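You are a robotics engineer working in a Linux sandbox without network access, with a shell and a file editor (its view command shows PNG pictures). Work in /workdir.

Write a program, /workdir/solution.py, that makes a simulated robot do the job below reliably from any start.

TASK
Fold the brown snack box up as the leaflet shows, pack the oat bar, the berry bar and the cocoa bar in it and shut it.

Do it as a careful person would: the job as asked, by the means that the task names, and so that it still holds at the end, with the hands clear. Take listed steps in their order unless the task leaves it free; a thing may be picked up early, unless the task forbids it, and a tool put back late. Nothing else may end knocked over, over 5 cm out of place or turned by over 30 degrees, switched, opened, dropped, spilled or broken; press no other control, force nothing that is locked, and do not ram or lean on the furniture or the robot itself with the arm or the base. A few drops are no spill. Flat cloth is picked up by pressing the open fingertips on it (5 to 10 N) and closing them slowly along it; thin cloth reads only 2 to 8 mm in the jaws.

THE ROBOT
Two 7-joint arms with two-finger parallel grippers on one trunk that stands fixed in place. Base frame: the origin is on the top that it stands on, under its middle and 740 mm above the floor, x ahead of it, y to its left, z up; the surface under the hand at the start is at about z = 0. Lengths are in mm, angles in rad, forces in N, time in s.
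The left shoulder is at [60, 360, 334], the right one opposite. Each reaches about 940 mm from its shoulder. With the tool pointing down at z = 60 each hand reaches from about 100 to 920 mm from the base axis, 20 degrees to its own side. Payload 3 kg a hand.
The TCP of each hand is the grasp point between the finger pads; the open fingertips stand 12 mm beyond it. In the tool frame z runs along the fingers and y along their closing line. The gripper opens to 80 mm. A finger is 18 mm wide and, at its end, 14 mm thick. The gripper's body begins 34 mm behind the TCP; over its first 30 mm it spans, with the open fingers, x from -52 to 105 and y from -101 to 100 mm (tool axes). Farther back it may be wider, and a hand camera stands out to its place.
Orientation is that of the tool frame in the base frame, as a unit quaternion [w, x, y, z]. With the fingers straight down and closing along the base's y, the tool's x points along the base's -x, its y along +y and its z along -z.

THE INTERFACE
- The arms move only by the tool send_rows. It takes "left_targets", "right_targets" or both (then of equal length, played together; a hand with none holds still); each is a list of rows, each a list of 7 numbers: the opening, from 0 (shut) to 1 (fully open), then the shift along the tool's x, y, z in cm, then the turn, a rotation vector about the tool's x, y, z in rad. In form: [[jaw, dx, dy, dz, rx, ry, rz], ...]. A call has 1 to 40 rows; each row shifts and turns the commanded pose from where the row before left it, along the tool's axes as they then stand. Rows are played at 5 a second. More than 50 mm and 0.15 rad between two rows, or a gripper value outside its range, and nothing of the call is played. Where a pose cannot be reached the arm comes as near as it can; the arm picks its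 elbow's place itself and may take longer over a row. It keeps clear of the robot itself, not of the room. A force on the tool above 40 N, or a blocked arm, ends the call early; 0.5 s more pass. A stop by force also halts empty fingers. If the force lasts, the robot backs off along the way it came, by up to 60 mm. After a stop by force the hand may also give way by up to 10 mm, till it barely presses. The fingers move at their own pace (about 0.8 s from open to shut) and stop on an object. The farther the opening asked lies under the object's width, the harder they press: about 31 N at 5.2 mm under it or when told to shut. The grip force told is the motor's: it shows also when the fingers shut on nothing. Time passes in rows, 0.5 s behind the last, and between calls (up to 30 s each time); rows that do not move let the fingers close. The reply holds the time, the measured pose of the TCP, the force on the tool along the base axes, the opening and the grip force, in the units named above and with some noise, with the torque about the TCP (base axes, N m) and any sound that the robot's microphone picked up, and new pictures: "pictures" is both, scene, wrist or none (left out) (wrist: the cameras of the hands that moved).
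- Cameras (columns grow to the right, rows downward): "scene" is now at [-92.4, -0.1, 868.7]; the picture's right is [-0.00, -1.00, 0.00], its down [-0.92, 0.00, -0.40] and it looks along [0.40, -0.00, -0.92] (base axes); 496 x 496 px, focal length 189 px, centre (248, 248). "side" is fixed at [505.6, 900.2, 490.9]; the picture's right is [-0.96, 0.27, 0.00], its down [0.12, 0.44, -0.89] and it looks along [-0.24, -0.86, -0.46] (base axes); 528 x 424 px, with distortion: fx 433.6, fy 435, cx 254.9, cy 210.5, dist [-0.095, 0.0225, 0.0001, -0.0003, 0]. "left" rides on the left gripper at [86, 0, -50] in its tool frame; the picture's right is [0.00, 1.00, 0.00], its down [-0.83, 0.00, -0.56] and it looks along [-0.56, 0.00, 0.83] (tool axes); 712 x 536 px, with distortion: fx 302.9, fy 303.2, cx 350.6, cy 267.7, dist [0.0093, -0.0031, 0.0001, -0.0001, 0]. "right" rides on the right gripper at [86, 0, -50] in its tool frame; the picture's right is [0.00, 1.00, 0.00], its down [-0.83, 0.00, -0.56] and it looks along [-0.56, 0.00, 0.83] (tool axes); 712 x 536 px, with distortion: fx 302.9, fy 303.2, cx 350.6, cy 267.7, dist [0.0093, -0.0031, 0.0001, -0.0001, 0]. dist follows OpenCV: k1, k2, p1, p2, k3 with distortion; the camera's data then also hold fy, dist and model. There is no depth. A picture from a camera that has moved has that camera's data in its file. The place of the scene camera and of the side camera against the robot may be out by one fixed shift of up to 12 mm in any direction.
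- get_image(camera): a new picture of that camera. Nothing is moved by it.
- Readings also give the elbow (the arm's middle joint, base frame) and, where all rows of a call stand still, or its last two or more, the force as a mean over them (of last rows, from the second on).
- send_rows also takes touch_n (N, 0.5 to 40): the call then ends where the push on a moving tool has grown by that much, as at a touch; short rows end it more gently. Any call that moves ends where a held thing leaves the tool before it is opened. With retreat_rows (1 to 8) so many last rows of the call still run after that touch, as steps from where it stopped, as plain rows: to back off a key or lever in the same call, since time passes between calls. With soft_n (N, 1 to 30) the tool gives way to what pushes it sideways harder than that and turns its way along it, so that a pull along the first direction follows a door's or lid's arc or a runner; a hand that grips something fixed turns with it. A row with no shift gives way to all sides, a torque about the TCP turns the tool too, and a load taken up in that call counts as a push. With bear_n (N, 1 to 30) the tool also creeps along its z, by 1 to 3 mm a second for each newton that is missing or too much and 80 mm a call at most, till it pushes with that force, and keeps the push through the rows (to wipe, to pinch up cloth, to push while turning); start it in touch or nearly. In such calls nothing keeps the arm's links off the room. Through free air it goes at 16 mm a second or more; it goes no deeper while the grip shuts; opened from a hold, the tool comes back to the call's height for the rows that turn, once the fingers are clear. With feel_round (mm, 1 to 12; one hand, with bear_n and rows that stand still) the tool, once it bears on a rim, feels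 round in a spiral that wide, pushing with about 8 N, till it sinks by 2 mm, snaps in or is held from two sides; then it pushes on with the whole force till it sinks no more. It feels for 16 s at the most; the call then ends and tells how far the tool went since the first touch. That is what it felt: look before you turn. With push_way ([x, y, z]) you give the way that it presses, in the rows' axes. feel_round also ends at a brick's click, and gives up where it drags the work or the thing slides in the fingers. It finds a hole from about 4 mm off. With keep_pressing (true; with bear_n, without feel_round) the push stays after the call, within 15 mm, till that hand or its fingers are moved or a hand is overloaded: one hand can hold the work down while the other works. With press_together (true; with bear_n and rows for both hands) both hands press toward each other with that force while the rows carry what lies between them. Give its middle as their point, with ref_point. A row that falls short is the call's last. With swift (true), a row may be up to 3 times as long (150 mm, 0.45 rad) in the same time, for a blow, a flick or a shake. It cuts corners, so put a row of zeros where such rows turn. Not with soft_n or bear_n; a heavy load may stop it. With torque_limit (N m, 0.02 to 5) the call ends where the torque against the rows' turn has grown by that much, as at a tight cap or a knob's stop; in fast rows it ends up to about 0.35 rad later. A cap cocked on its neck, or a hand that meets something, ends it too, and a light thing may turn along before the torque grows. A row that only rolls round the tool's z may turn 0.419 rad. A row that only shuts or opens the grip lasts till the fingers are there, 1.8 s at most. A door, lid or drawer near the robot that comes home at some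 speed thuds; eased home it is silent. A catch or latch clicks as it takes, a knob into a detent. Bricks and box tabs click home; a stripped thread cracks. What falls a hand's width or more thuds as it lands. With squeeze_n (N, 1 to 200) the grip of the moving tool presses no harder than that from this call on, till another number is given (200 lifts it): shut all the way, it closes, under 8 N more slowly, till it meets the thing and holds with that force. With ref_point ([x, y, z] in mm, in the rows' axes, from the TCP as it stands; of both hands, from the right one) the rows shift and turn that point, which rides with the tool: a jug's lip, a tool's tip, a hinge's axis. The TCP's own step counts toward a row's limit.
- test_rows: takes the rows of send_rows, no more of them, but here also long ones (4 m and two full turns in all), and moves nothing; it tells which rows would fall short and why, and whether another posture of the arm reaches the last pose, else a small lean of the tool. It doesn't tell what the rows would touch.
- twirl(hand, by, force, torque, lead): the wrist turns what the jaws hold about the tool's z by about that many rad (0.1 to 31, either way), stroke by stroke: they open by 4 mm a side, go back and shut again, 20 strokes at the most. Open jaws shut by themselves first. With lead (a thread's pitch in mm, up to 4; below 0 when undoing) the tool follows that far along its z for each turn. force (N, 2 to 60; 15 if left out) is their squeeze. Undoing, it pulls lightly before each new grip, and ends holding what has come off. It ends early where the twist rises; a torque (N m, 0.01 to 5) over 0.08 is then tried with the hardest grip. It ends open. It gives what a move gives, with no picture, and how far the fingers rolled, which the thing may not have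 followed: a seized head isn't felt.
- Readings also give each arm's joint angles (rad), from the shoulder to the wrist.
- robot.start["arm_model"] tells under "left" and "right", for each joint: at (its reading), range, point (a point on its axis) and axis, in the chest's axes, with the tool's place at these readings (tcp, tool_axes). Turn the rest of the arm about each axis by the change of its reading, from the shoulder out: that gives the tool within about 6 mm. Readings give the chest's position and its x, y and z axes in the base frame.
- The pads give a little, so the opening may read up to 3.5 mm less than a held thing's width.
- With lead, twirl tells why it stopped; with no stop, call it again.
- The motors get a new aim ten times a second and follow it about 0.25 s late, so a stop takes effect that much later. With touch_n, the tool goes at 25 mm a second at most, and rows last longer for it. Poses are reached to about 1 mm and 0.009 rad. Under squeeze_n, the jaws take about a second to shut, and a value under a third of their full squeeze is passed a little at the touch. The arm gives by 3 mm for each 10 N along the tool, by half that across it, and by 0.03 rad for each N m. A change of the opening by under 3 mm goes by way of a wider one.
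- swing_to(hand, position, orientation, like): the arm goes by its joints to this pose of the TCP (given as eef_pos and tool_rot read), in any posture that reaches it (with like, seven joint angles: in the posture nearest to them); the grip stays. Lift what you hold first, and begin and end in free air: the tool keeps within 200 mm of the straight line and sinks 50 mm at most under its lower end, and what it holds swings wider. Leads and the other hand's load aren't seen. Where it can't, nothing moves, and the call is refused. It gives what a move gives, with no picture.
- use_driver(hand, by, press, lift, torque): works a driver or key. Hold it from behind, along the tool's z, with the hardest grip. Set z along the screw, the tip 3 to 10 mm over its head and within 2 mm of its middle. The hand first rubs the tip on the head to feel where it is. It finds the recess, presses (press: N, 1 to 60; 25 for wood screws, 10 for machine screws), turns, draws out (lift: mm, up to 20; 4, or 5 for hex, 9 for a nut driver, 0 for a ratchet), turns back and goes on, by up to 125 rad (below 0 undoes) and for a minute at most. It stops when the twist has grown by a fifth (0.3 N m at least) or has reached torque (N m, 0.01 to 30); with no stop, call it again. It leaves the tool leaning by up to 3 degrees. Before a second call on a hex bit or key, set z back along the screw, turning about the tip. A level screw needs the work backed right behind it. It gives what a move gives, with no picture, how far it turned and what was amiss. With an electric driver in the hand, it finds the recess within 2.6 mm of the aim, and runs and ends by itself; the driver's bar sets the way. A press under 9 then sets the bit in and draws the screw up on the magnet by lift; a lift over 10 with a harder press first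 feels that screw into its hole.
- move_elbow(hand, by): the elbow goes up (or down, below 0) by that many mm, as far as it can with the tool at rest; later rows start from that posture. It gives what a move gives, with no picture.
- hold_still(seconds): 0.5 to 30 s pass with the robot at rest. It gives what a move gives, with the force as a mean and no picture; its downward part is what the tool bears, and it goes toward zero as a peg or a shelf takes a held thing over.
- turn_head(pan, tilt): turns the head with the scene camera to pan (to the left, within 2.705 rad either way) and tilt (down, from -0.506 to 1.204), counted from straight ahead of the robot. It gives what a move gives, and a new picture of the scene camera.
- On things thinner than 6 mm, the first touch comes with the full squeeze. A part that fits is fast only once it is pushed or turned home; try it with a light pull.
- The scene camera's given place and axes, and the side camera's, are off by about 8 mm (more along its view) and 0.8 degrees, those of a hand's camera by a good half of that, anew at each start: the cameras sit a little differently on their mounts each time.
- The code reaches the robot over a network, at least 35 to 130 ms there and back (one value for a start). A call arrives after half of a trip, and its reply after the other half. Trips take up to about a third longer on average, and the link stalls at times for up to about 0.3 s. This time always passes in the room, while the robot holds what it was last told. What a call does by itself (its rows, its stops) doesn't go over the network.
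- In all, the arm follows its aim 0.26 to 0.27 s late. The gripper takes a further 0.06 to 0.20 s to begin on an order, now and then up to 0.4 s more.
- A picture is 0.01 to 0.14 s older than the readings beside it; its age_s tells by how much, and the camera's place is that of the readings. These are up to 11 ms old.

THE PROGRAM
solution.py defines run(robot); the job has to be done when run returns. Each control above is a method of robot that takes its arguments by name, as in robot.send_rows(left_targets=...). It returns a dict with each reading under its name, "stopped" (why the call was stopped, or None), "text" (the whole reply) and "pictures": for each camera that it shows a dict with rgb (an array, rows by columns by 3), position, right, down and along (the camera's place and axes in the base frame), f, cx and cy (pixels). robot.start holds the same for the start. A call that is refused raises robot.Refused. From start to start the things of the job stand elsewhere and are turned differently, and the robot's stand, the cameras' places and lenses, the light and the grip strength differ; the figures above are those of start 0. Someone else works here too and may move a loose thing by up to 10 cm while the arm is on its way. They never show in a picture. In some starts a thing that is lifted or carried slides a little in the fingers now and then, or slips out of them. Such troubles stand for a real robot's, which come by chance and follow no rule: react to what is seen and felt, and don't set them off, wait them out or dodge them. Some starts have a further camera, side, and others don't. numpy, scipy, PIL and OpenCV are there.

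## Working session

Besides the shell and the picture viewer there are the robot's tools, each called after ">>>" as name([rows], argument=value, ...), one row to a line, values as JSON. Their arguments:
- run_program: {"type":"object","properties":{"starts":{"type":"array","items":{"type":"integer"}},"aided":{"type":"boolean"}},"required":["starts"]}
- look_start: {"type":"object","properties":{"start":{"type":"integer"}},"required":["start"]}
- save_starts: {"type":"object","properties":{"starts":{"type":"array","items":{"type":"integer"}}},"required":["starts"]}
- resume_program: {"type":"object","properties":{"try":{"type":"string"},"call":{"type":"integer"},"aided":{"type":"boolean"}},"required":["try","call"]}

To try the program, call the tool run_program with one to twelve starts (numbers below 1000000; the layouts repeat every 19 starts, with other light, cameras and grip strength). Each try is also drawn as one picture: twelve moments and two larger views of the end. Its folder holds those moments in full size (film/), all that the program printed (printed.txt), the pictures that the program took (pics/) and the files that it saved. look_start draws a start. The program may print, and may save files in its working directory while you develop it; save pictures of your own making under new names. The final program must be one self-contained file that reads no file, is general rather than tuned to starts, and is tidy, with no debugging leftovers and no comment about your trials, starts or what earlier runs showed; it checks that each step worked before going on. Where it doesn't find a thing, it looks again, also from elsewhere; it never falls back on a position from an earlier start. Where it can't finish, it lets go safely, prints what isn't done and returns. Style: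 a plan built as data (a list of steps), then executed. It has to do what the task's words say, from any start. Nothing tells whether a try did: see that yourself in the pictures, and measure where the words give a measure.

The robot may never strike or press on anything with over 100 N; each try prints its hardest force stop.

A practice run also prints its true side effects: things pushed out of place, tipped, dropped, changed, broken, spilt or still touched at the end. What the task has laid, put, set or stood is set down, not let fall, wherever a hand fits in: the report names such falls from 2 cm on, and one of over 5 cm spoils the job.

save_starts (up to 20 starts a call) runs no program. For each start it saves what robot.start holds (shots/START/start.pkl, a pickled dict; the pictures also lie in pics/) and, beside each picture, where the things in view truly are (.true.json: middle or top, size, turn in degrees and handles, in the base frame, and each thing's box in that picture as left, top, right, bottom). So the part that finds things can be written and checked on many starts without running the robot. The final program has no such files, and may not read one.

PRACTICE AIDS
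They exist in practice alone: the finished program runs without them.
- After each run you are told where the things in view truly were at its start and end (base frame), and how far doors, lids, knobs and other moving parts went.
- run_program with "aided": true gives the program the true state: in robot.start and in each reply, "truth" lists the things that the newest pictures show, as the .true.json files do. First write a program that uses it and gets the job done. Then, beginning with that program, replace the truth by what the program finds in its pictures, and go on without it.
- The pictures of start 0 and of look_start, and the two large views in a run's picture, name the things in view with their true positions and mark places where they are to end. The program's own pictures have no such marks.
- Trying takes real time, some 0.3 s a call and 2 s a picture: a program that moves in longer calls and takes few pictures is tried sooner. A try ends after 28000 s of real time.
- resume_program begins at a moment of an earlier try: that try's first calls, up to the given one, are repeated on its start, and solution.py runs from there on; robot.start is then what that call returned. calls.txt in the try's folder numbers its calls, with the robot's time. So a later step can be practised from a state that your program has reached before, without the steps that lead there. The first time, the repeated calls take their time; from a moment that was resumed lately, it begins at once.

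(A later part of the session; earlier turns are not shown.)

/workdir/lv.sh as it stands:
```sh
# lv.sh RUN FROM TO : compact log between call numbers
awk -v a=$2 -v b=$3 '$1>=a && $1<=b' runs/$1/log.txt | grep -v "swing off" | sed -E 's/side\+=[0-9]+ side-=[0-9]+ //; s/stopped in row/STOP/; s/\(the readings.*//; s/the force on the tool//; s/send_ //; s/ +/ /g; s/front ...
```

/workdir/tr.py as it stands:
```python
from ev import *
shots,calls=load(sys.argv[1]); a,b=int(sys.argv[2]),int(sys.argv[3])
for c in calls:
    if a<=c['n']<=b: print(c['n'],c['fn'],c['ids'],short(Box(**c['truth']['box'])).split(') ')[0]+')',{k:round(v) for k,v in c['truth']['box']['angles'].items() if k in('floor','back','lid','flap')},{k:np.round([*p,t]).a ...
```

>>> run_program(starts=[57,58,59,61,63,64,65,66,73,74], aided=true)

```text
start 57: the program ran to its end; ended at 1390 s after 749 calls; force stops 2, the hardest at 40 N; side effects: none; picture: runs/102_start57/film.png
truly, at the start (base frame, mm): brown snack box middle [191.0, -192.0, 2.0], turned 169.0 degrees; oat bar middle [277.0, 389.0, 10.0], turned 148.0 degrees; brown snack box inside top [191.0, -194.0, 3.0], turned 169.0 degrees; berry bar middle [452.0, 433.0, 10.0], turned 47.0 degrees; cocoa bar middle [421.0, -520.0, 10.0], turned -11.0 degrees; battery pack middle [500.0, 270.0, 13.0], turned -168.0 degrees; leaflet middle [461.0, -100.0, 133.0], turned -82.0 degrees; charging chart middle [761.0, -50.0, 133.0], turned 90.0 degrees; brown snack box left back ear middle [277.0, -326.0, 2.0], turned to 0.0 degrees (shut 90.0, open 0.0); brown snack box left side middle [299.0, -214.0, 2.0], turned to 0.0 degrees (shut 90.0, open 0.0); battery pack middle [960.0, -360.0, 28.0], turned 90.0 degrees
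truly, at the end (base frame, mm): brown snack box middle [231.0, 44.0, 2.0], turned 180.0 degrees; oat bar middle [234.0, -21.0, 13.0], turned -1.0 degrees; brown snack box inside top [231.0, 42.0, 3.0], turned 180.0 degrees; berry bar middle [231.0, 17.0, 13.0], turned -1.0 degrees; cocoa bar middle [232.0, 78.0, 13.0], turned 0.0 degrees; leaflet middle [464.0, -104.0, 133.0], turned -82.0 degrees
truly, parts that move: brown snack box left back ear turns from 90 (shut) to 0 (open) degrees: 0 at the start, -8.6 to 156.6 on the way, 89.4 at the end; brown snack box left side turns from 90 (shut) to 0 (open) degrees: 0 at the start, 0 to 138.7 on the way, 89.3 at the end; brown snack box left lid wing turns from 90 (shut) to 0 (open) degrees: 0 at the start, 0 to 161.4 on the way, 95.6 at the end; brown snack box back wall turns from 90 (shut) to 0 (open) degrees: -0 at the start, -0.2 to 90.5 on the way, 87.3 at the end; brown snack box lid turns from 90 (shut) to 0 (open) degrees: 0 at the start, -2 to 92.1 on the way, 92.1 at the end; brown snack box lid flap turns from 90 (shut) to 0 (open) degrees: 0 at the start, 0 to 107.4 on the way, 87.4 at the end; brown snack box left front ear turns from 90 (shut) to 0 (open) degrees: -0 at the start, -8.7 to 169.8 on the way, 89.6 at the end; brown snack box inner wall turns from 90 (shut) to 0 (open) degrees: 0 at the start, 0 to 107.1 on the way, 91.8 at the end
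   ! 153 6 fold_side side+: the right hand was stopped: stopped in row 1 (left hand): the force on the tool passed its limit at 40 N (the 
   ! 180 6 fold_side side+: the right hand was stopped: stopped in row 9 (left hand): the force on the tool passed its limit at 40 N (the 
   ! 719 22 make_way_for_leaflet: the box is not where it was
end 748 1389 s; real 1354 cpu 252 (230.0,42.4,-0.3) side+=88 side-=89 fe+=92 fe-=81 be+=89 be-=84 front=86 top=77 inner=82 back=87 lid=87 flap=65 wing+=94 wing-=91

start 58: the program ran to its end; ended at 1349 s after 709 calls; force stops 0; side effects: none; picture: runs/102_start58/film.png
truly, at the start (base frame, mm): brown snack box middle [40.0, 192.0, 2.0], turned -179.0 degrees; oat bar middle [264.0, 520.0, 10.0], turned 141.0 degrees; brown snack box inside top [40.0, 191.0, 3.0], turned -179.0 degrees; berry bar middle [388.0, 612.0, 10.0], turned 80.0 degrees; cocoa bar middle [271.0, -205.0, 10.0], turned 15.0 degrees; leaflet middle [402.0, 109.0, 133.0], turned -86.0 degrees; charging chart middle [711.0, 100.0, 133.0], turned 90.0 degrees; battery pack middle [450.0, 420.0, 13.0], turned -168.0 degrees; brown snack box left back ear middle [153.0, 80.0, 2.0], turned to 0.0 degrees (shut 90.0, open 0.0); brown snack box left lid wing middle [146.0, -34.0, 2.0], turned to 0.0 degrees (shut 90.0, open 0.0); brown snack box left side middle [150.0, 195.0, 2.0], turned to 0.0 degrees (shut 90.0, open 0.0)
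truly, at the end (base frame, mm): brown snack box middle [187.0, 40.0, 2.0], turned -180.0 degrees; oat bar middle [187.0, -24.0, 13.0], turned 1.0 degrees; brown snack box inside top [187.0, 38.0, 3.0], turned -180.0 degrees; berry bar middle [188.0, 14.0, 13.0], turned 0.0 degrees; cocoa bar middle [185.0, 74.0, 13.0], turned -180.0 degrees; battery pack middle [450.0, 420.0, 13.0], turned -168.0 degrees
truly, parts that move: brown snack box left back ear turns from 90 (shut) to 0 (open) degrees: 0 at the start, -13.5 to 156.8 on the way, 89.4 at the end; brown snack box left lid wing turns from 90 (shut) to 0 (open) degrees: 0 at the start, 0 to 157 on the way, 92.6 at the end; brown snack box left side turns from 90 (shut) to 0 (open) degrees: 0 at the start, 0 to 141 on the way, 89.3 at the end; brown snack box left front ear turns from 90 (shut) to 0 (open) degrees: -0 at the start, -13.5 to 156 on the way, 89.6 at the end; brown snack box back wall turns from 90 (shut) to 0 (open) degrees: -0 at the start, -0.4 to 90.5 on the way, 87.3 at the end; brown snack box lid turns from 90 (shut) to 0 (open) degrees: 0 at the start, -2 to 92.8 on the way, 92.8 at the end; brown snack box lid flap turns from 90 (shut) to 0 (open) degrees: 0 at the start, 0 to 106.4 on the way, 86.8 at the end; brown snack box right lid wing turns from 90 (shut) to 0 (open) degrees: 0 at the start, 0 to 154.5 on the way, 91.1 at the end
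   ! 522 18 pack oat: the oat bar is hard to reach
   ! 537 18 pack oat: the oat bar is not in the fingers
   ! 615 20 pack cocoa: the cocoa bar is hard to reach
end 709 1348 s; real 1342 cpu 247 (183.8,39.0,0.3) side+=85 side-=91 fe+=83 fe-=81 be+=87 be-=84 front=86 top=75 inner=82 back=87 lid=88 flap=63 wing+=91 wing-=90

start 59: the program ran to its end; ended at 1156 s after 616 calls; force stops 2, the hardest at 40 N; side effects: none; picture: runs/102_start59/film.png
truly, at the start (base frame, mm): brown snack box middle [191.0, -168.0, 2.0], turned 161.0 degrees; oat bar middle [339.0, 349.0, 10.0], turned -95.0 degrees; brown snack box inside top [190.0, -169.0, 3.0], turned 161.0 degrees; berry bar middle [497.0, 340.0, 10.0], turned 172.0 degrees; cocoa bar middle [483.0, -441.0, 10.0], turned -13.0 degrees; charging chart middle [761.0, -150.0, 133.0], turned 90.0 degrees; leaflet middle [477.0, -139.0, 133.0], turned -93.0 degrees; battery pack middle [500.0, 170.0, 13.0], turned -168.0 degrees; brown snack box left front ear middle [333.0, -92.0, 2.0], turned to -0.0 degrees (shut 90.0, open 0.0); brown snack box left side middle [295.0, -203.0, 2.0], turned to 0.0 degrees (shut 90.0, open 0.0); battery pack middle [960.0, -460.0, 28.0], turned 90.0 degrees
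truly, at the end (base frame, mm): brown snack box middle [314.0, 32.0, 2.0], turned -180.0 degrees; oat bar middle [493.0, -544.0, 10.0], turned 177.0 degrees; brown snack box inside top [314.0, 31.0, 3.0], turned -180.0 degrees; berry bar middle [497.0, 340.0, 10.0], turned 172.0 degrees; cocoa bar middle [468.0, -483.0, 10.0], turned -3.0 degrees; brown snack box left side middle [401.0, 32.0, 25.0], turned to 89.4 degrees (shut 90.0, open 0.0); brown snack box wall top middle [314.0, 121.0, 49.0], turned to 87.1 degrees (shut 90.0, open 0.0); brown snack box left front ear middle [371.0, 121.0, 25.0], turned to 89.6 degrees (shut 90.0, open 0.0); brown snack box left back ear middle [374.0, -59.0, 25.0], turned to 84.2 degrees (shut 90.0, open 0.0); brown snack box inner wall middle [314.0, 117.0, 26.0], turned to 92.1 degrees (shut 90.0, open 0.0); brown snack box front wall middle [314.0, 124.0, 25.0], turned to 89.4 degrees (shut 90.0, open 0.0); brown snack box left lid wing middle [395.0, -172.0, 81.0], turned to 94.9 degrees (shut 90.0, open 0.0); brown snack box right side middle [227.0, 32.0, 25.0], turned to 89.4 degrees (shut 90.0, open 0.0); brown snack box right front ear middle [256.0, 121.0, 25.0], turned to 89.6 degrees (shut 90.0, open 0.0); brown snack box back wall middle [314.0, -80.0, 13.0], turned to 28.6 degrees (shut 90.0, open 0.0); brown snack box right back ear middle [254.0, -59.0, 25.0], turned to 83.3 degrees (shut 90.0, open 0.0)
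truly, parts that move: brown snack box left front ear turns from 90 (shut) to 0 (open) degrees: -0 at the start, -12 to 165.9 on the way, 89.6 at the end; brown snack box left side turns from 90 (shut) to 0 (open) degrees: 0 at the start, 0 to 140.3 on the way, 89.4 at the end; brown snack box left back ear turns from 90 (shut) to 0 (open) degrees: 0 at the start, -12 to 155.9 on the way, 84.2 at the end; brown snack box left lid wing turns from 90 (shut) to 0 (open) degrees: 0 at the start, 0 to 159.2 on the way, 94.9 at the end; brown snack box back wall turns from 90 (shut) to 0 (open) degrees: -0 at the start, -0.2 to 86.2 on the way, 28.6 at the end; brown snack box lid turns from 90 (shut) to 0 (open) degrees: 0 at the start, -2.4 to 2.4 on the way, -1.7 at the end; brown snack box front wall turns from 90 (shut) to 0 (open) degrees: -0 at the start, -0.4 to 90.6 on the way, 89.4 at the end; brown snack box wall top turns from 90 (shut) to 0 (open) degrees: -0 at the start, -0.6 to 97.1 on the way, 87.1 at the end
   ! 459 16 fold_on_lid wing+: the right hand was stopped: stopped in row 7 (left hand): the force on the tool passed its limit at 40 N (the 
   ! 550 18 pack oat: the oat bar is not in the fingers
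   ! 566 18 pack oat: the oat bar is not in the fingers
   ! 567 18 pack oat: the right hand was stopped: stopped in row 1 (right hand): the force on the tool passed its limit at 40 N (the
   ! 578 18 pack oat: the oat bar is not in the fingers
   ! 594 18 pack oat: the oat bar is not in the fingers
   ! 610 18 pack oat: the oat bar is not in the fingers
FAILED 18 pack the oat bar the oat bar is not in the fingers
end 616 1156 s; real 1199 cpu 214 (313.0,31.1,0.3) side+=87 side-=89 fe+=91 fe-=82 be+=85 be-=85 front=87 top=78 inner=82 back=27 lid=-2 flap=59 wing+=93 wing-=89

start 61: the program ran to its end; ended at 1204 s after 643 calls; force stops 0; side effects: none; picture: runs/102_start61/film.png
truly, at the start (base frame, mm): brown snack box middle [197.0, -119.0, 2.0], turned 143.0 degrees; oat bar middle [551.0, 444.0, 10.0], turned 60.0 degrees; brown snack box inside top [195.0, -120.0, 3.0], turned 143.0 degrees; berry bar middle [327.0, 366.0, 10.0], turned -175.0 degrees; cocoa bar middle [438.0, -478.0, 10.0], turned 58.0 degrees; leaflet middle [500.0, -62.0, 133.0], turned -91.0 degrees; battery pack middle [500.0, 270.0, 13.0], turned -168.0 degrees; charging chart middle [761.0, -50.0, 133.0], turned 90.0 degrees; brown snack box left front ear middle [355.0, -91.0, 2.0], turned to -0.0 degrees (shut 90.0, open 0.0)
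truly, at the end (base frame, mm): brown snack box middle [298.0, 42.0, 2.0], turned -180.0 degrees; oat bar middle [299.0, -22.0, 13.0], turned 0.0 degrees; brown snack box inside top [298.0, 40.0, 3.0], turned -180.0 degrees; berry bar middle [296.0, 15.0, 13.0], turned 180.0 degrees; cocoa bar middle [300.0, 78.0, 13.0], turned -180.0 degrees
truly, parts that move: brown snack box left front ear turns from 90 (shut) to 0 (open) degrees: -0 at the start, -9.5 to 165.1 on the way, 89.6 at the end; brown snack box left back ear turns from 90 (shut) to 0 (open) degrees: 0 at the start, -9.5 to 156.5 on the way, 89.4 at the end; brown snack box left lid wing turns from 90 (shut) to 0 (open) degrees: 0 at the start, 0 to 160.3 on the way, 94.9 at the end; brown snack box left side turns from 90 (shut) to 0 (open) degrees: 0 at the start, 0 to 139 on the way, 89.2 at the end; brown snack box inner wall turns from 90 (shut) to 0 (open) degrees: 0 at the start, 0 to 107.6 on the way, 93.3 at the end; brown snack box wall top turns from 90 (shut) to 0 (open) degrees: -0 at the start, -0.3 to 96.3 on the way, 85.8 at the end; brown snack box front wall turns from 90 (shut) to 0 (open) degrees: -0 at the start, -0.1 to 90.6 on the way, 89.4 at the end; brown snack box right front ear turns from 90 (shut) to 0 (open) degrees: -0 at the start, -10.1 to 155.7 on the way, 89.6 at the end
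end 643 1203 s; real 1217 cpu 211 (296.1,39.5,0.1) side+=86 side-=90 fe+=90 fe-=80 be+=83 be-=84 front=85 top=76 inner=82 back=88 lid=88 flap=65 wing+=93 wing-=90

start 63: the program ran to its end; ended at 463 s after 284 calls; force stops 0; side effects: none; picture: runs/102_start63/film.png
truly, at the start (base frame, mm): brown snack box middle [120.0, -201.0, 2.0], turned -176.0 degrees; oat bar middle [157.0, 238.0, 10.0], turned -24.0 degrees; brown snack box inside top [120.0, -203.0, 3.0], turned -176.0 degrees; berry bar middle [320.0, 275.0, 10.0], turned -8.0 degrees; cocoa bar middle [426.0, -661.0, 10.0], turned -60.0 degrees; charging chart middle [711.0, -200.0, 133.0], turned 90.0 degrees; leaflet middle [388.0, -236.0, 133.0], turned -83.0 degrees; brown snack box left lid wing middle [237.0, -421.0, 2.0], turned to 0.0 degrees (shut 90.0, open 0.0); brown snack box left back ear middle [238.0, -307.0, 2.0], turned to 0.0 degrees (shut 90.0, open 0.0); battery pack middle [450.0, 120.0, 13.0], turned -168.0 degrees; battery pack middle [910.0, 0.0, 28.0], turned 90.0 degrees; brown snack box lid middle [137.0, -426.0, 2.0], turned to 0.0 degrees (shut 90.0, open 0.0); brown snack box lid flap middle [144.0, -531.0, 2.0], turned to 0.0 degrees (shut 90.0, open 0.0); brown snack box back wall middle [128.0, -316.0, 2.0], turned to -0.0 degrees (shut 90.0, open 0.0); brown snack box left side middle [230.0, -193.0, 2.0], turned to 0.0 degrees (shut 90.0, open 0.0); battery pack middle [910.0, 110.0, 28.0], turned 90.0 degrees
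truly, at the end (base frame, mm): brown snack box middle [120.0, -201.0, 2.0], turned -176.0 degrees; oat bar middle [520.0, 284.0, 10.0], turned -85.0 degrees; brown snack box inside top [120.0, -203.0, 3.0], turned -176.0 degrees; berry bar middle [320.0, 275.0, 10.0], turned -8.0 degrees; cocoa bar middle [426.0, -661.0, 10.0], turned -60.0 degrees; brown snack box left back ear middle [238.0, -307.0, 2.0], turned to 0.0 degrees (shut 90.0, open 0.0); brown snack box left side middle [230.0, -193.0, 2.0], turned to 0.0 degrees (shut 90.0, open 0.0); leaflet middle [509.0, -246.0, 133.0], turned -90.0 degrees; brown snack box back wall middle [128.0, -316.0, 2.0], turned to -0.0 degrees (shut 90.0, open 0.0); brown snack box left lid wing middle [237.0, -421.0, 2.0], turned to 0.0 degrees (shut 90.0, open 0.0); brown snack box left front ear middle [221.0, -76.0, 2.0], turned to -0.0 degrees (shut 90.0, open 0.0); brown snack box lid middle [137.0, -426.0, 2.0], turned to 0.0 degrees (shut 90.0, open 0.0); brown snack box front wall middle [111.0, -86.0, 2.0], turned to -0.0 degrees (shut 90.0, open 0.0); brown snack box wall top middle [109.0, -59.0, 2.0], turned to -0.0 degrees (shut 90.0, open 0.0); brown snack box right side middle [10.0, -209.0, 2.0], turned to 0.0 degrees (shut 90.0, open 0.0); brown snack box inner wall middle [107.0, -33.0, 2.0], turned to 0.0 degrees (shut 90.0, open 0.0)
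truly, parts that move: brown snack box left lid wing turns from 90 (shut) to 0 (open) degrees: 0 at the start, 0 to 0 on the way, 0 at the end; brown snack box left back ear turns from 90 (shut) to 0 (open) degrees: 0 at the start, 0 to 0 on the way, 0 at the end; brown snack box lid turns from 90 (shut) to 0 (open) degrees: 0 at the start, 0 to 0 on the way, 0 at the end; brown snack box lid flap turns from 90 (shut) to 0 (open) degrees: 0 at the start, 0 to 0 on the way, 0 at the end; brown snack box back wall turns from 90 (shut) to 0 (open) degrees: -0 at the start, -0 to -0 on the way, -0 at the end; brown snack box left side turns from 90 (shut) to 0 (open) degrees: 0 at the start, 0 to 0 on the way, 0 at the end; brown snack box right lid wing turns from 90 (shut) to 0 (open) degrees: 0 at the start, 0 to 0 on the way, 0 at the end; brown snack box left front ear turns from 90 (shut) to 0 (open) degrees: -0 at the start, -0 to -0 on the way, -0 at the end
   ! 127 4 clear_bar berry: no free place for the berry bar
   ! 165 4 clear_bar berry: no free place for the berry bar
   ! 203 4 clear_bar berry: no free place for the berry bar
   ! 241 4 clear_bar berry: no free place for the berry bar
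   ! 279 4 clear_bar berry: no free place for the berry bar
FAILED 4 take the berry bar out of the way no free place for the berry bar
end 279 462 s; real 684 cpu 155 (118.6,-201.5,4.2)

start 64: the program ran to its end; ended at 1334 s after 704 calls; force stops 1, the hardest at 40 N; side effects: none; picture: runs/102_start64/film.png
truly, at the start (base frame, mm): brown snack box middle [89.0, -167.0, 2.0], turned 177.0 degrees; oat bar middle [234.0, 219.0, 10.0], turned -88.0 degrees; brown snack box inside top [89.0, -169.0, 3.0], turned 177.0 degrees; berry bar middle [334.0, 353.0, 10.0], turned 170.0 degrees; cocoa bar middle [393.0, -564.0, 10.0], turned -126.0 degrees; charging chart middle [761.0, -150.0, 133.0], turned 90.0 degrees; leaflet middle [405.0, -145.0, 133.0], turned -94.0 degrees; battery pack middle [500.0, 170.0, 13.0], turned -168.0 degrees; brown snack box left lid wing middle [177.0, -400.0, 2.0], turned to 0.0 degrees (shut 90.0, open 0.0); brown snack box left back ear middle [193.0, -287.0, 2.0], turned to 0.0 degrees (shut 90.0, open 0.0); battery pack middle [960.0, 50.0, 28.0], turned 90.0 degrees
truly, at the end (base frame, mm): brown snack box middle [189.0, 42.0, 2.0], turned -179.0 degrees; oat bar middle [192.0, -24.0, 13.0], turned -179.0 degrees; brown snack box inside top [189.0, 40.0, 3.0], turned -179.0 degrees; berry bar middle [190.0, 14.0, 13.0], turned 1.0 degrees; cocoa bar middle [192.0, 77.0, 13.0], turned 1.0 degrees; leaflet middle [410.0, -146.0, 133.0], turned -94.0 degrees; espresso lid middle [114.0, 682.0, 7.0], turned 27.0 degrees
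truly, parts that move: brown snack box left lid wing turns from 90 (shut) to 0 (open) degrees: 0 at the start, 0 to 159.8 on the way, 94.7 at the end; brown snack box left back ear turns from 90 (shut) to 0 (open) degrees: 0 at the start, -5.8 to 157.8 on the way, 89.4 at the end; brown snack box left side turns from 90 (shut) to 0 (open) degrees: 0 at the start, 0 to 137.3 on the way, 90 at the end; brown snack box lid turns from 90 (shut) to 0 (open) degrees: 0 at the start, -2.1 to 92.4 on the way, 92.4 at the end; brown snack box left front ear turns from 90 (shut) to 0 (open) degrees: -0 at the start, -5.8 to 160.1 on the way, 89.6 at the end; brown snack box front wall turns from 90 (shut) to 0 (open) degrees: -0 at the start, -0 to 90.6 on the way, 89.4 at the end; brown snack box wall top turns from 90 (shut) to 0 (open) degrees: -0 at the start, -0.3 to 97.5 on the way, 86.6 at the end; brown snack box inner wall turns from 90 (shut) to 0 (open) degrees: 0 at the start, 0 to 107.1 on the way, 92.5 at the end
   ! 141 6 fold_side side+: the right hand was stopped: stopped in row 8 (left hand): the force on the tool passed its limit at 40 N (the 
   ! 670 22 make_way_for_leaflet: the box is not where it was
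end 699 1333 s; real 1305 cpu 242 (188.5,42.7,1.0) side+=87 side-=89 fe+=83 fe-=83 be+=88 be-=83 front=88 top=73 inner=82 back=85 lid=89 flap=66 wing+=92 wing-=90

start 65: the program ran to its end; ended at 1198 s after 655 calls; force stops 1, the hardest at 40 N; side effects: none; picture: runs/102_start65/film.png
truly, at the start (base frame, mm): brown snack box middle [180.0, -28.0, 2.0], turned -177.0 degrees; oat bar middle [522.0, 417.0, 10.0], turned -24.0 degrees; brown snack box inside top [180.0, -30.0, 3.0], turned -177.0 degrees; berry bar middle [302.0, 453.0, 10.0], turned 119.0 degrees; cocoa bar middle [377.0, -563.0, 10.0], turned -75.0 degrees; battery pack middle [500.0, 270.0, 13.0], turned -168.0 degrees; charging chart middle [761.0, -50.0, 133.0], turned 90.0 degrees; leaflet middle [415.0, -79.0, 133.0], turned -89.0 degrees; brown snack box left lid wing middle [294.0, -251.0, 2.0], turned to 0.0 degrees (shut 90.0, open 0.0); battery pack middle [960.0, -360.0, 28.0], turned 90.0 degrees; brown snack box left back ear middle [297.0, -136.0, 2.0], turned to 0.0 degrees (shut 90.0, open 0.0)
truly, at the end (base frame, mm): brown snack box middle [312.0, 43.0, 2.0], turned -180.0 degrees; oat bar middle [315.0, -19.0, 13.0], turned 0.0 degrees; brown snack box inside top [312.0, 41.0, 3.0], turned -180.0 degrees; berry bar middle [311.0, 18.0, 13.0], turned 1.0 degrees; cocoa bar middle [311.0, 76.0, 13.0], turned 1.0 degrees; brown snack box left lid wing middle [393.0, 40.0, 30.0], turned to 91.5 degrees (shut 90.0, open 0.0); brown snack box left side middle [398.0, 44.0, 25.0], turned to 89.2 degrees (shut 90.0, open 0.0); brown snack box lid middle [312.0, 36.0, 48.0], turned to 92.7 degrees (shut 90.0, open 0.0); brown snack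 box left back ear middle [373.0, -45.0, 25.0], turned to 89.4 degrees (shut 90.0, open 0.0); brown snack box left front ear middle [369.0, 132.0, 25.0], turned to 89.6 degrees (shut 90.0, open 0.0); brown snack box wall top middle [311.0, 132.0, 49.0], turned to 86.5 degrees (shut 90.0, open 0.0); brown snack box lid flap middle [311.0, 123.0, 29.0], turned to 86.8 degrees (shut 90.0, open 0.0); brown snack box inner wall middle [311.0, 128.0, 26.0], turned to 92.6 degrees (shut 90.0, open 0.0); brown snack box back wall middle [312.0, -50.0, 25.0], turned to 87.3 degrees (shut 90.0, open 0.0); brown snack box front wall middle [311.0, 135.0, 25.0], turned to 89.4 degrees (shut 90.0, open 0.0); leaflet middle [516.0, -78.0, 133.0], turned -90.0 degrees
truly, parts that move: brown snack box left lid wing turns from 90 (shut) to 0 (open) degrees: 0 at the start, 0 to 154.5 on the way, 91.5 at the end; brown snack box left back ear turns from 90 (shut) to 0 (open) degrees: 0 at the start, -12.2 to 157.1 on the way, 89.4 at the end; brown snack box lid flap turns from 90 (shut) to 0 (open) degrees: 0 at the start, 0 to 109 on the way, 86.8 at the end; brown snack box lid turns from 90 (shut) to 0 (open) degrees: 0 at the start, -2.4 to 92.7 on the way, 92.7 at the end; brown snack box left side turns from 90 (shut) to 0 (open) degrees: 0 at the start, 0 to 140.4 on the way, 89.2 at the end; brown snack box left front ear turns from 90 (shut) to 0 (open) degrees: -0 at the start, -12.2 to 156.5 on the way, 89.6 at the end; brown snack box back wall turns from 90 (shut) to 0 (open) degrees: -0 at the start, -0.2 to 90.5 on the way, 87.3 at the end; brown snack box front wall turns from 90 (shut) to 0 (open) degrees: -0 at the start, -0.5 to 90.6 on the way, 89.4 at the end
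   ! 417 16 fold_on_lid wing+: the right hand was stopped: stopped in row 8 (left hand): the force on the tool passed its limit at 40 N (the 
   ! 540 19 pack berry: the berry bar is hard to reach
   ! 639 22 make_way_for_leaflet: the box is not where it was
   ! 642 22 make_way_for_leaflet: the left hand was stopped: stopped in row 2 (left hand): the force on the tool changed by as much as was asked
   ! 646 22 make_way_for_leaflet: the left hand was stopped: stopped in row 2 (left hand): the force on the tool changed by as much as was asked
   ! 650 22 make_way_for_leaflet: the left hand was stopped: stopped in row 2 (left hand): the force on the tool changed by as much as was asked
   ! 654 22 make_way_for_leaflet: the left hand was stopped: stopped in row 2 (left hand): the force on the tool changed by as much as was asked
FAILED 22 move the box out of the leaflet's place the left hand was stopped: stopped in row 2 (left hand): the force on the tool changed by as much as was asked; the commanded pose now lies on the row's line, as far along as the tool got
end 655 1198 s; real 1222 cpu 213 (299.2,41.0,0.6) side+=82 side-=89 fe+=85 fe-=82 be+=86 be-=85 front=85 top=75 inner=82 back=89 lid=87 flap=62 wing+=89 wing-=90

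start 66: the program ran to its end; ended at 183 s after 80 calls; force stops 0; side effects: none; picture: runs/102_start66/film.png
truly, at the start (base frame, mm): brown snack box middle [210.0, -82.0, 2.0], turned -180.0 degrees; oat bar middle [459.0, 350.0, 10.0], turned -89.0 degrees; brown snack box inside top [210.0, -84.0, 3.0], turned -180.0 degrees; berry bar middle [221.0, 282.0, 10.0], turned 43.0 degrees; cocoa bar middle [351.0, -557.0, 10.0], turned -51.0 degrees; leaflet middle [450.0, -187.0, 133.0], turned -89.0 degrees; brown snack box left back ear middle [320.0, -196.0, 2.0], turned to 0.0 degrees (shut 90.0, open 0.0); brown snack box left lid wing middle [311.0, -310.0, 2.0], turned to 0.0 degrees (shut 90.0, open 0.0); brown snack box left side middle [320.0, -82.0, 2.0], turned to 0.0 degrees (shut 90.0, open 0.0); battery pack middle [500.0, 170.0, 13.0], turned -168.0 degrees; brown snack box back wall middle [210.0, -197.0, 2.0], turned to -0.0 degrees (shut 90.0, open 0.0); brown snack box lid middle [210.0, -307.0, 2.0], turned to 0.0 degrees (shut 90.0, open 0.0); brown snack box lid flap middle [211.0, -413.0, 2.0], turned to 0.0 degrees (shut 90.0, open 0.0); brown snack box left front ear middle [319.0, 36.0, 2.0], turned to -0.0 degrees (shut 90.0, open 0.0); charging chart middle [761.0, -150.0, 133.0], turned 90.0 degrees; brown snack box right lid wing middle [110.0, -311.0, 2.0], turned to 0.0 degrees (shut 90.0, open 0.0)
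truly, at the end (base frame, mm): brown snack box middle [210.0, -82.0, 2.0], turned -180.0 degrees; oat bar middle [459.0, 350.0, 10.0], turned -89.0 degrees; brown snack box inside top [210.0, -84.0, 3.0], turned -180.0 degrees; berry bar middle [221.0, 282.0, 10.0], turned 43.0 degrees; cocoa bar middle [351.0, -557.0, 10.0], turned -51.0 degrees; brown snack box inner wall middle [209.0, 87.0, 2.0], turned to 0.0 degrees (shut 90.0, open 0.0); brown snack box wall top middle [209.0, 60.0, 2.0], turned to -0.0 degrees (shut 90.0, open 0.0); brown snack box front wall middle [209.0, 33.0, 2.0], turned to -0.0 degrees (shut 90.0, open 0.0); brown snack box left front ear middle [319.0, 36.0, 2.0], turned to -0.0 degrees (shut 90.0, open 0.0); brown snack box right front ear middle [99.0, 35.0, 2.0], turned to -0.0 degrees (shut 90.0, open 0.0); battery pack middle [500.0, 170.0, 13.0], turned -168.0 degrees; brown snack box left side middle [320.0, -82.0, 2.0], turned to 0.0 degrees (shut 90.0, open 0.0); brown snack box right side middle [99.0, -82.0, 2.0], turned to 0.0 degrees (shut 90.0, open 0.0)
truly, parts that move: brown snack box left back ear turns from 90 (shut) to 0 (open) degrees: 0 at the start, 0 to 0 on the way, 0 at the end; brown snack box left lid wing turns from 90 (shut) to 0 (open) degrees: 0 at the start, 0 to 0 on the way, 0 at the end; brown snack box left side turns from 90 (shut) to 0 (open) degrees: 0 at the start, 0 to 0 on the way, 0 at the end; brown snack box back wall turns from 90 (shut) to 0 (open) degrees: -0 at the start, -0 to -0 on the way, -0 at the end; brown snack box lid turns from 90 (shut) to 0 (open) degrees: 0 at the start, 0 to 0 on the way, 0 at the end; brown snack box lid flap turns from 90 (shut) to 0 (open) degrees: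 0 at the start, 0 to 0 on the way, 0 at the end; brown snack box left front ear turns from 90 (shut) to 0 (open) degrees: -0 at the start, -0 to -0 on the way, -0 at the end; brown snack box right lid wing turns from 90 (shut) to 0 (open) degrees: 0 at the start, 0 to 0 on the way, 0 at the end
   ! 56 4 clear_bar berry: the berry bar is not where it was
   ! 62 4 clear_bar berry: the berry bar is not where it was
   ! 68 4 clear_bar berry: the berry bar is not where it was
   ! 74 4 clear_bar berry: the berry bar is not where it was
   ! 80 4 clear_bar berry: the berry bar is not where it was
FAILED 4 take the berry bar out of the way the berry bar is not where it was
end 80 183 s; real 335 cpu 69 (209.0,-81.6,0.2)

start 73: the program ran to its end; ended at 1372 s after 705 calls; force stops 0; side effects: none; picture: runs/102_start73/film.png
truly, at the start (base frame, mm): brown snack box middle [43.0, 179.0, 2.0], turned 160.0 degrees; oat bar middle [280.0, 367.0, 10.0], turned 89.0 degrees; brown snack box inside top [43.0, 178.0, 3.0], turned 160.0 degrees; berry bar middle [333.0, 580.0, 10.0], turned -128.0 degrees; cocoa bar middle [455.0, -292.0, 10.0], turned -162.0 degrees; leaflet middle [366.0, 21.0, 133.0], turned -87.0 degrees; charging chart middle [711.0, 100.0, 133.0], turned 90.0 degrees; battery pack middle [450.0, 420.0, 13.0], turned -168.0 degrees
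truly, at the end (base frame, mm): brown snack box middle [154.0, 41.0, 2.0], turned -179.0 degrees; oat bar middle [158.0, -24.0, 13.0], turned 1.0 degrees; brown snack box inside top [154.0, 39.0, 3.0], turned -179.0 degrees; berry bar middle [157.0, 16.0, 13.0], turned -179.0 degrees; cocoa bar middle [157.0, 76.0, 13.0], turned -179.0 degrees; battery pack middle [450.0, 420.0, 13.0], turned -168.0 degrees
truly, parts that move: brown snack box left side turns from 90 (shut) to 0 (open) degrees: 0 at the start, -0.1 to 140.6 on the way, 90.1 at the end; brown snack box left back ear turns from 90 (shut) to 0 (open) degrees: 0 at the start, -12.7 to 157.4 on the way, 89.4 at the end; brown snack box left front ear turns from 90 (shut) to 0 (open) degrees: -0 at the start, -12.7 to 155.8 on the way, 89.6 at the end; brown snack box left lid wing turns from 90 (shut) to 0 (open) degrees: 0 at the start, 0 to 156.7 on the way, 92.7 at the end; brown snack box back wall turns from 90 (shut) to 0 (open) degrees: -0 at the start, -0.1 to 90.5 on the way, 87.3 at the end; brown snack box front wall turns from 90 (shut) to 0 (open) degrees: -0 at the start, -0 to 90.6 on the way, 89.4 at the end; brown snack box right side turns from 90 (shut) to 0 (open) degrees: 0 at the start, 0 to 139 on the way, 89.1 at the end; brown snack box wall top turns from 90 (shut) to 0 (open) degrees: -0 at the start, -0.3 to 97.4 on the way, 86.6 at the end
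   ! 559 19 pack berry: the berry bar is not where it was
   ! 578 19 pack berry: the berry bar is hard to reach
   ! 674 22 make_way_for_leaflet: the box is not where it was
end 703 1370 s; real 1347 cpu 243 (152.0,40.8,0.7) side+=86 side-=90 fe+=82 fe-=82 be+=87 be-=86 front=86 top=78 inner=84 back=86 lid=89 flap=65 wing+=91 wing-=90

start 74: the program ran to its end; ended at 347 s after 193 calls; force stops 0; side effects: none; picture: runs/102_start74/film.png
truly, at the start (base frame, mm): brown snack box middle [126.0, -176.0, 2.0], turned -156.0 degrees; oat bar middle [363.0, 330.0, 10.0], turned -176.0 degrees; brown snack box inside top [126.0, -178.0, 3.0], turned -156.0 degrees; berry bar middle [510.0, 294.0, 10.0], turned 3.0 degrees; cocoa bar middle [325.0, -330.0, 13.0], turned 108.0 degrees; leaflet middle [503.0, -212.0, 133.0], turned -86.0 degrees; brown snack box left lid wing middle [311.0, -344.0, 2.0], turned to -0.0 degrees (shut 90.0, open 0.0); brown snack box left back ear middle [273.0, -236.0, 2.0], turned to 0.0 degrees (shut 90.0, open 0.0); battery pack middle [500.0, 170.0, 13.0], turned -168.0 degrees; brown snack box lid middle [218.0, -382.0, 2.0], turned to 0.0 degrees (shut 90.0, open 0.0); brown snack box back wall middle [173.0, -282.0, 2.0], turned to -0.0 degrees (shut 90.0, open 0.0); brown snack box left side middle [226.0, -131.0, 2.0], turned to 0.0 degrees (shut 90.0, open 0.0); brown snack box lid flap middle [261.0, -478.0, 2.0], turned to 0.0 degrees (shut 90.0, open 0.0); brown snack box left front ear middle [178.0, -24.0, 2.0], turned to 0.0 degrees (shut 90.0, open 0.0); charging chart middle [761.0, -150.0, 133.0], turned 90.0 degrees
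truly, at the end (base frame, mm): brown snack box middle [241.0, -63.0, 2.0], turned -167.0 degrees; oat bar middle [520.0, 370.0, 10.0], turned -180.0 degrees; brown snack box inside top [241.0, -65.0, 3.0], turned -167.0 degrees; berry bar middle [510.0, 294.0, 10.0], turned 3.0 degrees; cocoa bar middle [401.0, -528.0, 10.0], turned 89.0 degrees; brown snack box left side middle [348.0, -39.0, 2.0], turned to -0.0 degrees (shut 90.0, open 0.0); brown snack box left back ear middle [374.0, -150.0, 2.0], turned to 0.0 degrees (shut 90.0, open 0.0); leaflet middle [518.0, -213.0, 133.0], turned -90.0 degrees; brown snack box left front ear middle [322.0, 76.0, 2.0], turned to 0.0 degrees (shut 90.0, open 0.0); brown snack box back wall middle [267.0, -176.0, 2.0], turned to -0.0 degrees (shut 90.0, open 0.0); brown snack box front wall middle [215.0, 49.0, 2.0], turned to 0.0 degrees (shut 90.0, open 0.0); brown snack box wall top middle [209.0, 75.0, 2.0], turned to -0.0 degrees (shut 90.0, open 0.0); brown snack box left lid wing middle [390.0, -263.0, 2.0], turned to 0.0 degrees (shut 90.0, open 0.0); brown snack box inner wall middle [203.0, 101.0, 2.0], turned to -0.0 degrees (shut 90.0, open 0.0); battery pack middle [500.0, 170.0, 13.0], turned -168.0 degrees; brown snack box right side middle [133.0, -88.0, 2.0], turned to 0.0 degrees (shut 90.0, open 0.0)
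truly, parts that move: brown snack box left lid wing turns from 90 (shut) to 0 (open) degrees: -0 at the start, -0 to -0 on the way, 0 at the end; brown snack box left back ear turns from 90 (shut) to 0 (open) degrees: 0 at the start, 0 to 0 on the way, 0 at the end; brown snack box lid turns from 90 (shut) to 0 (open) degrees: 0 at the start, 0 to 0 on the way, 0 at the end; brown snack box back wall turns from 90 (shut) to 0 (open) degrees: -0 at the start, -0 to -0 on the way, -0 at the end; brown snack box left side turns from 90 (shut) to 0 (open) degrees: 0 at the start, -0.1 to 0 on the way, -0 at the end; brown snack box lid flap turns from 90 (shut) to 0 (open) degrees: 0 at the start, 0 to 0 on the way, 0 at the end; brown snack box left front ear turns from 90 (shut) to 0 (open) degrees: 0 at the start, 0 to 0 on the way, 0 at the end; brown snack box front wall turns from 90 (shut) to 0 (open) degrees: -0 at the start, -0 to -0 on the way, 0 at the end
   ! 134 6 fold_side side+: the left hand was stopped: out of reach
   ! 144 6 fold_side side+: the left hand was stopped: out of reach
   ! 154 6 fold_side side+: the left hand was stopped: out of reach
   ! 164 6 fold_side side+: the left hand was stopped: out of reach
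   ! 174 6 fold_side side+: the left hand was stopped: out of reach
FAILED 6 fold the first side wall up the left hand was stopped: out of reach
end 178 346 s; real 541 cpu 134 (241.0,-63.7,12.8) side+=14
```

```bash
cd /workdir; sh lv.sh 102_start59 536 580 170; python tr.py 102_start59 536 616 | cut -c1-200; grep -h "find_bar" runs/102_start59/log.txt | head -12 | cut -c1-150
```

```text
 536 1028.6 r [-90.3 -50.1 45.3] F [ 0.2 -0.4 0.9] w 2.5
 537 1032.0 r [ -76.7 -252.1 45.5] F [ 1.4 -0.9 -0.3] w 2.4
 538 1033.2 r [-89. -50.9 45.4] F [ 0.1 -0.1 -1. ] w 40.2
 539 1034.0 r [-88.5 -51.2 84.1] F [ 0.4 0.5 -0.2] w 40.2
 540 1034.0 fit_box [106] (314.4,33.2,-0.1) fe+=91 fe-=81 be+=86 be-=84 front=85 top=80 inner=82 back=29 lid=-3 flap=60 wing+=94 wing-=90 err [0.6 1. ] -0.1 fe--8 top-7 i
 541 1040.1 swing r [ 16.1 -411.3 369.7] F [-0.5 -0.1 0.1] w 40.2
 544 1040.1 find_bar [107, 108, 109] oat [ 490.4 -532.8 0. -1.8] err [0.5 1.9 0. ] 0.2 1.5s
 544 1040.1 begin 42 r[490,-533,0,178,0]
 545 1043.3 r [ 16.1 -411.2 369.6] F [-0.5 -0.7 0.4] w 52.1
 546 1045.7 swing r [ 176.7 -566.3 176.7] F [ 0.4 0.4 -0.1] w 52.1
 547 1045.7 find_bar [110] oat [ 489.3 -531.1 0. 178.3] err [1.7 0.1 0. ] 0.3 0.6s
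 548 1047.5 r [ 176.3 -564.7 61.7] F [0.4 0.8 0.3] w 52.1
 549 1049.7 r [ 175.1 -564. 31.4] F [ 0.6 -0.5 1.8] w 52.2 touch_n=4
 550 1053.0 r [ 174.5 -563.7 31.1] F [ 0.1 0.2 -0.2] w 0.0 squeeze_n=16
 550 1053.0 !! TROUBLE the oat bar is not in the fingers
 551 1054.4 r [ 174.4 -563.6 31.2] F [-0.5 0.1 -1.4] w 45.7 squeeze_n=200
 552 1055.4 r [ 174.9 -563.9 84. ] F [-0.8 -0.6 -0.7] w 45.7
 553 1058.7 swing r [ 15.7 -411.2 370.5] F [ 0.5 -0.4 0.1] w 45.7
 554 1061.7 swing l [ 58. -0.6 249.3] F [0.1 0.7 0. ] w 79.1
 556 1061.7 fit_box [111, 112] (313.5,31.8,0.2) fe+=91 fe-=82 be+=86 be-=85 front=87 top=79 inner=82 back=28 lid=-3 flap=59 wing+=94 wing-=89 err [-0.3 -0.4] 0.2 fe--7 to
 557 1065.8 swing l [-31.4 498.5 380.1] F [ 0.6 -0.3 0.3] w 79.1
 560 1065.8 find_bar [113, 114, 115] oat [ 490.3 -540.7 0. -4.8] err [0.5 1.8 0. ] 0.2 1.2s
 560 1065.8 begin 42 r[490,-541,0,175,0]
 561 1069.0 r [ 14.9 -409.7 370. ] F [ 0.5 -0. 0.5] w 51.9
 562 1071.4 swing r [ 174.3 -573.7 172. ] F [ 0.6 -0.9 0. ] w 51.9
 563 1071.4 find_bar [116] oat [ 488.8 -538.9 0. 175.3] err [2.2 0.1 0. ] 0.3 0.4s
 564 1073.2 r [ 172.1 -569.3 60.6] F [ 0.5 -0.4 0.6] w 51.9
 565 1075.4 r [ 172.4 -570.7 31.2] F [0. 0.6 0.1] w 51.9 touch_n=4
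 566 1078.6 r [ 171.9 -570.6 31.2] F [-0.2 -0.6 -0.6] w 0.2 squeeze_n=16
 566 1078.6 !! TROUBLE the oat bar is not in the fingers
 567 1079.6 r [ 172. -570.6 31.6] F [-0.3 -0.9 0. ] w 25.0 squeeze_n=200 STOP 1 (right hand): passed its limit at 40 N 
 567 1079.6 !! TROUBLE the right hand was stopped: STOP 1 (right hand): passed its limit at 40 N 
 568 1080.6 r [ 170.8 -571.3 85.2] F [ 0.4 0.5 -0.3] w 45.4
 569 1083.4 swing r [ 14.5 -410.1 370.1] F [-0.1 -0.5 -0.2] w 45.4
 572 1083.4 find_bar [117, 118, 119] oat [ 490.2 -540. 0. 175.1] err [0.6 2. 0. ] 0.1 1.6s
 572 1083.4 begin 42 r[490,-540,0,175,0]
 573 1086.6 r [ 14.7 -410.2 370. ] F [ 1.2 -0.3 -0.5] w 52.0
 574 1089.0 swing r [ 173.9 -572.2 171.6] F [-0.6 0.1 -0.2] w 52.0
 575 1089.0 find_bar [120] oat [ 489.1 -538.1 0. 175.1] err [1.9 0.3 0. ] 0.1 0.6s
 576 1090.8 r [ 175. -571.2 60.4] F [-1.3 -0.1 -0.2] w 52.0
 577 1092.9 r [ 173.6 -570.1 31.3] F [-0.6 0.6 1.1] w 52.0 touch_n=4
 578 1096.1 r [ 173.7 -569.9 31.4] F [ 0.9 -0.9 -0.7] w 0.0 squeeze_n=16
 578 1096.1 !! TROUBLE the oat bar is not in the fingers
 579 1097.3 r [ 173.8 -569.9 31.5] F [-0.4 1. 0.6] w 45.7 squeeze_n=200
 580 1098.3 r [ 173.8 -569.7 84.2] F [-0. -0.3 -1.1] w 45.7
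540 fit_box [106] (313.8,32.2,0.0) {'floor': 0, 'back': 29, 'lid': -2, 'flap': 58} {'oat': [491, -531, 0, 178, 0], 'berry': [497, 340, 0, 172, 0], 'cocoa': [468, -484, 0, -13, 0]}
544 find_bar [107, 108, 109] (314.0,32.0,0.0) {'floor': 0, 'back': 29, 'lid': -2, 'flap': 58} {'oat': [491, -531, 0, 178, 0], 'berry': [497, 340, 0, 172, 0], 'cocoa': [468, -484, 0, -13, 0]}
547 find_bar [110] (314.0,32.0,0.0) {'floor': 0, 'back': 29, 'lid': -2, 'flap': 58} {'oat': [491, -531, 0, 178, 0], 'berry': [497, 340, 0, 172, 0], 'cocoa': [468, -484, 0, -13, 0]}
556 fit_box [111, 112] (313.8,32.2,0.0) {'floor': 0, 'back': 29, 'lid': -2, 'flap': 58} {'oat': [491, -539, 0, 175, 0], 'berry': [497, 340, 0, 172, 0], 'cocoa': [468, -490, 0, -12, 0]}
560 find_bar [113, 114, 115] (314.0,32.0,0.0) {'floor': 0, 'back': 29, 'lid': -2, 'flap': 58} {'oat': [491, -539, 0, 175, 0], 'berry': [497, 340, 0, 172, 0], 'cocoa': [468, -490, 0, -12, 0]}
563 find_bar [116] (314.0,32.0,0.0) {'floor': 0, 'back': 29, 'lid': -2, 'flap': 58} {'oat': [491, -539, 0, 175, 0], 'berry': [497, 340, 0, 172, 0], 'cocoa': [468, -490, 0, -12, 0]}
572 find_bar [117, 118, 119] (314.0,32.0,0.0) {'floor': 0, 'back': 29, 'lid': -2, 'flap': 58} {'oat': [491, -538, 0, 175, 0], 'berry': [497, 340, 0, 172, 0], 'cocoa': [468, -493, 0, -12, 0]}
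575 find_bar [120] (314.0,32.0,0.0) {'floor': 0, 'back': 29, 'lid': -2, 'flap': 58} {'oat': [491, -538, 0, 175, 0], 'berry': [497, 340, 0, 172, 0], 'cocoa': [468, -493, 0, -12, 0]}
584 fit_box [121, 122] (313.8,32.2,0.0) {'floor': 0, 'back': 29, 'lid': -2, 'flap': 58} {'oat': [491, -538, 0, 174, 0], 'berry': [497, 340, 0, 172, 0], 'cocoa': [468, -496, 0, -9, 0]}
588 find_bar [123, 124, 125] (314.0,32.0,0.0) {'floor': 0, 'back': 29, 'lid': -2, 'flap': 58} {'oat': [491, -538, 0, 174, 0], 'berry': [497, 340, 0, 172, 0], 'cocoa': [468, -496, 0, -9, 0]}
591 find_bar [126] (314.0,32.0,0.0) {'floor': 0, 'back': 29, 'lid': -2, 'flap': 58} {'oat': [491, -538, 0, 174, 0], 'berry': [497, 340, 0, 172, 0], 'cocoa': [468, -496, 0, -9, 0]}
600 fit_box [127, 128] (313.8,32.2,0.0) {'floor': 0, 'back': 29, 'lid': -2, 'flap': 58} {'oat': [493, -525, 0, 176, 0], 'berry': [497, 340, 0, 172, 0], 'cocoa': [468, -488, 0, -4, 0]}
604 find_bar [129, 130, 131] (314.0,32.0,0.0) {'floor': 0, 'back': 29, 'lid': -2, 'flap': 58} {'oat': [493, -525, 0, 176, 0], 'berry': [497, 340, 0, 172, 0], 'cocoa': [468, -488, 0, -4, 0]}
607 find_bar [132] (314.0,32.0,0.0) {'floor': 0, 'back': 29, 'lid': -2, 'flap': 58} {'oat': [493, -525, 0, 176, 0], 'berry': [497, 340, 0, 172, 0], 'cocoa': [468, -488, 0, -4, 0]}
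616 fit_box [133, 134] (313.8,32.2,0.0) {'floor': 0, 'back': 29, 'lid': -2, 'flap': 58} {'oat': [493, -544, 0, 177, 0], 'berry': [497, 340, 0, 172, 0], 'cocoa': [468, -483, 0, -3, 0]}
  54   90.7    find_bar [19, 20, 21] battery [503.  168.    0.  102.2] err [2.6 2.5 0. ] 0.2  10.9s
  54   90.7    find_bar [19, 20, 21] oat [338.4 350.1   0.   85.1] err [-1.  -0.7  0. ] 0.1  5.3s
  54   90.7    find_bar [19, 20, 21] berry [496.7 339.7   0.   -7.6] err [0.3 0.3 0. ] 0.4  5.6s
  54   90.7    find_bar [19, 20, 21] cocoa [ 482.1 -441.8    0.   -13.2] err [-0.7 -1.   0. ] -0.2  4.9s
  57  119.5    find_bar [22] oat [338.3 348.3   0.   85.2] err [ 0.7 -0.7  0. ] 0.2  0.9s
  77  147.3    find_bar [23, 24, 25] oat [ 490.3 -530.9    0.   180.2] err [0.7 1.9 0. ] 0.2  3.8s
  77  147.3    find_bar [23, 24, 25] berry [496.7 339.8   0.   -7.6] err [0.3 0.3 0. ] 0.4  4.3s
  77  147.3    find_bar [23, 24, 25] cocoa [ 481.7 -441.8    0.   166.8] err [-1.1 -1.1  0. ] -0.2  4.7s
  80  156.0    find_bar [26] cocoa [ 482.4 -441.     0.   166.9] err [-0.6 -0.2  0. ] -0.1  1.1s
  88  167.4    find_bar [27, 28, 29] cocoa [ 467.9 -485.2    0.   -13. ] err [ 0.1 -1.2  0. ] -0.0  5.7s
 544 1040.1    find_bar [107, 108, 109] oat [ 490.4 -532.8    0.    -1.8] err [0.5 1.9 0. ] 0.2  1.5s
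 547 1045.7    find_bar [110] oat [ 489.3 -531.1    0.   178.3] err [1.7 0.1 0. ] 0.3  0.6s
```

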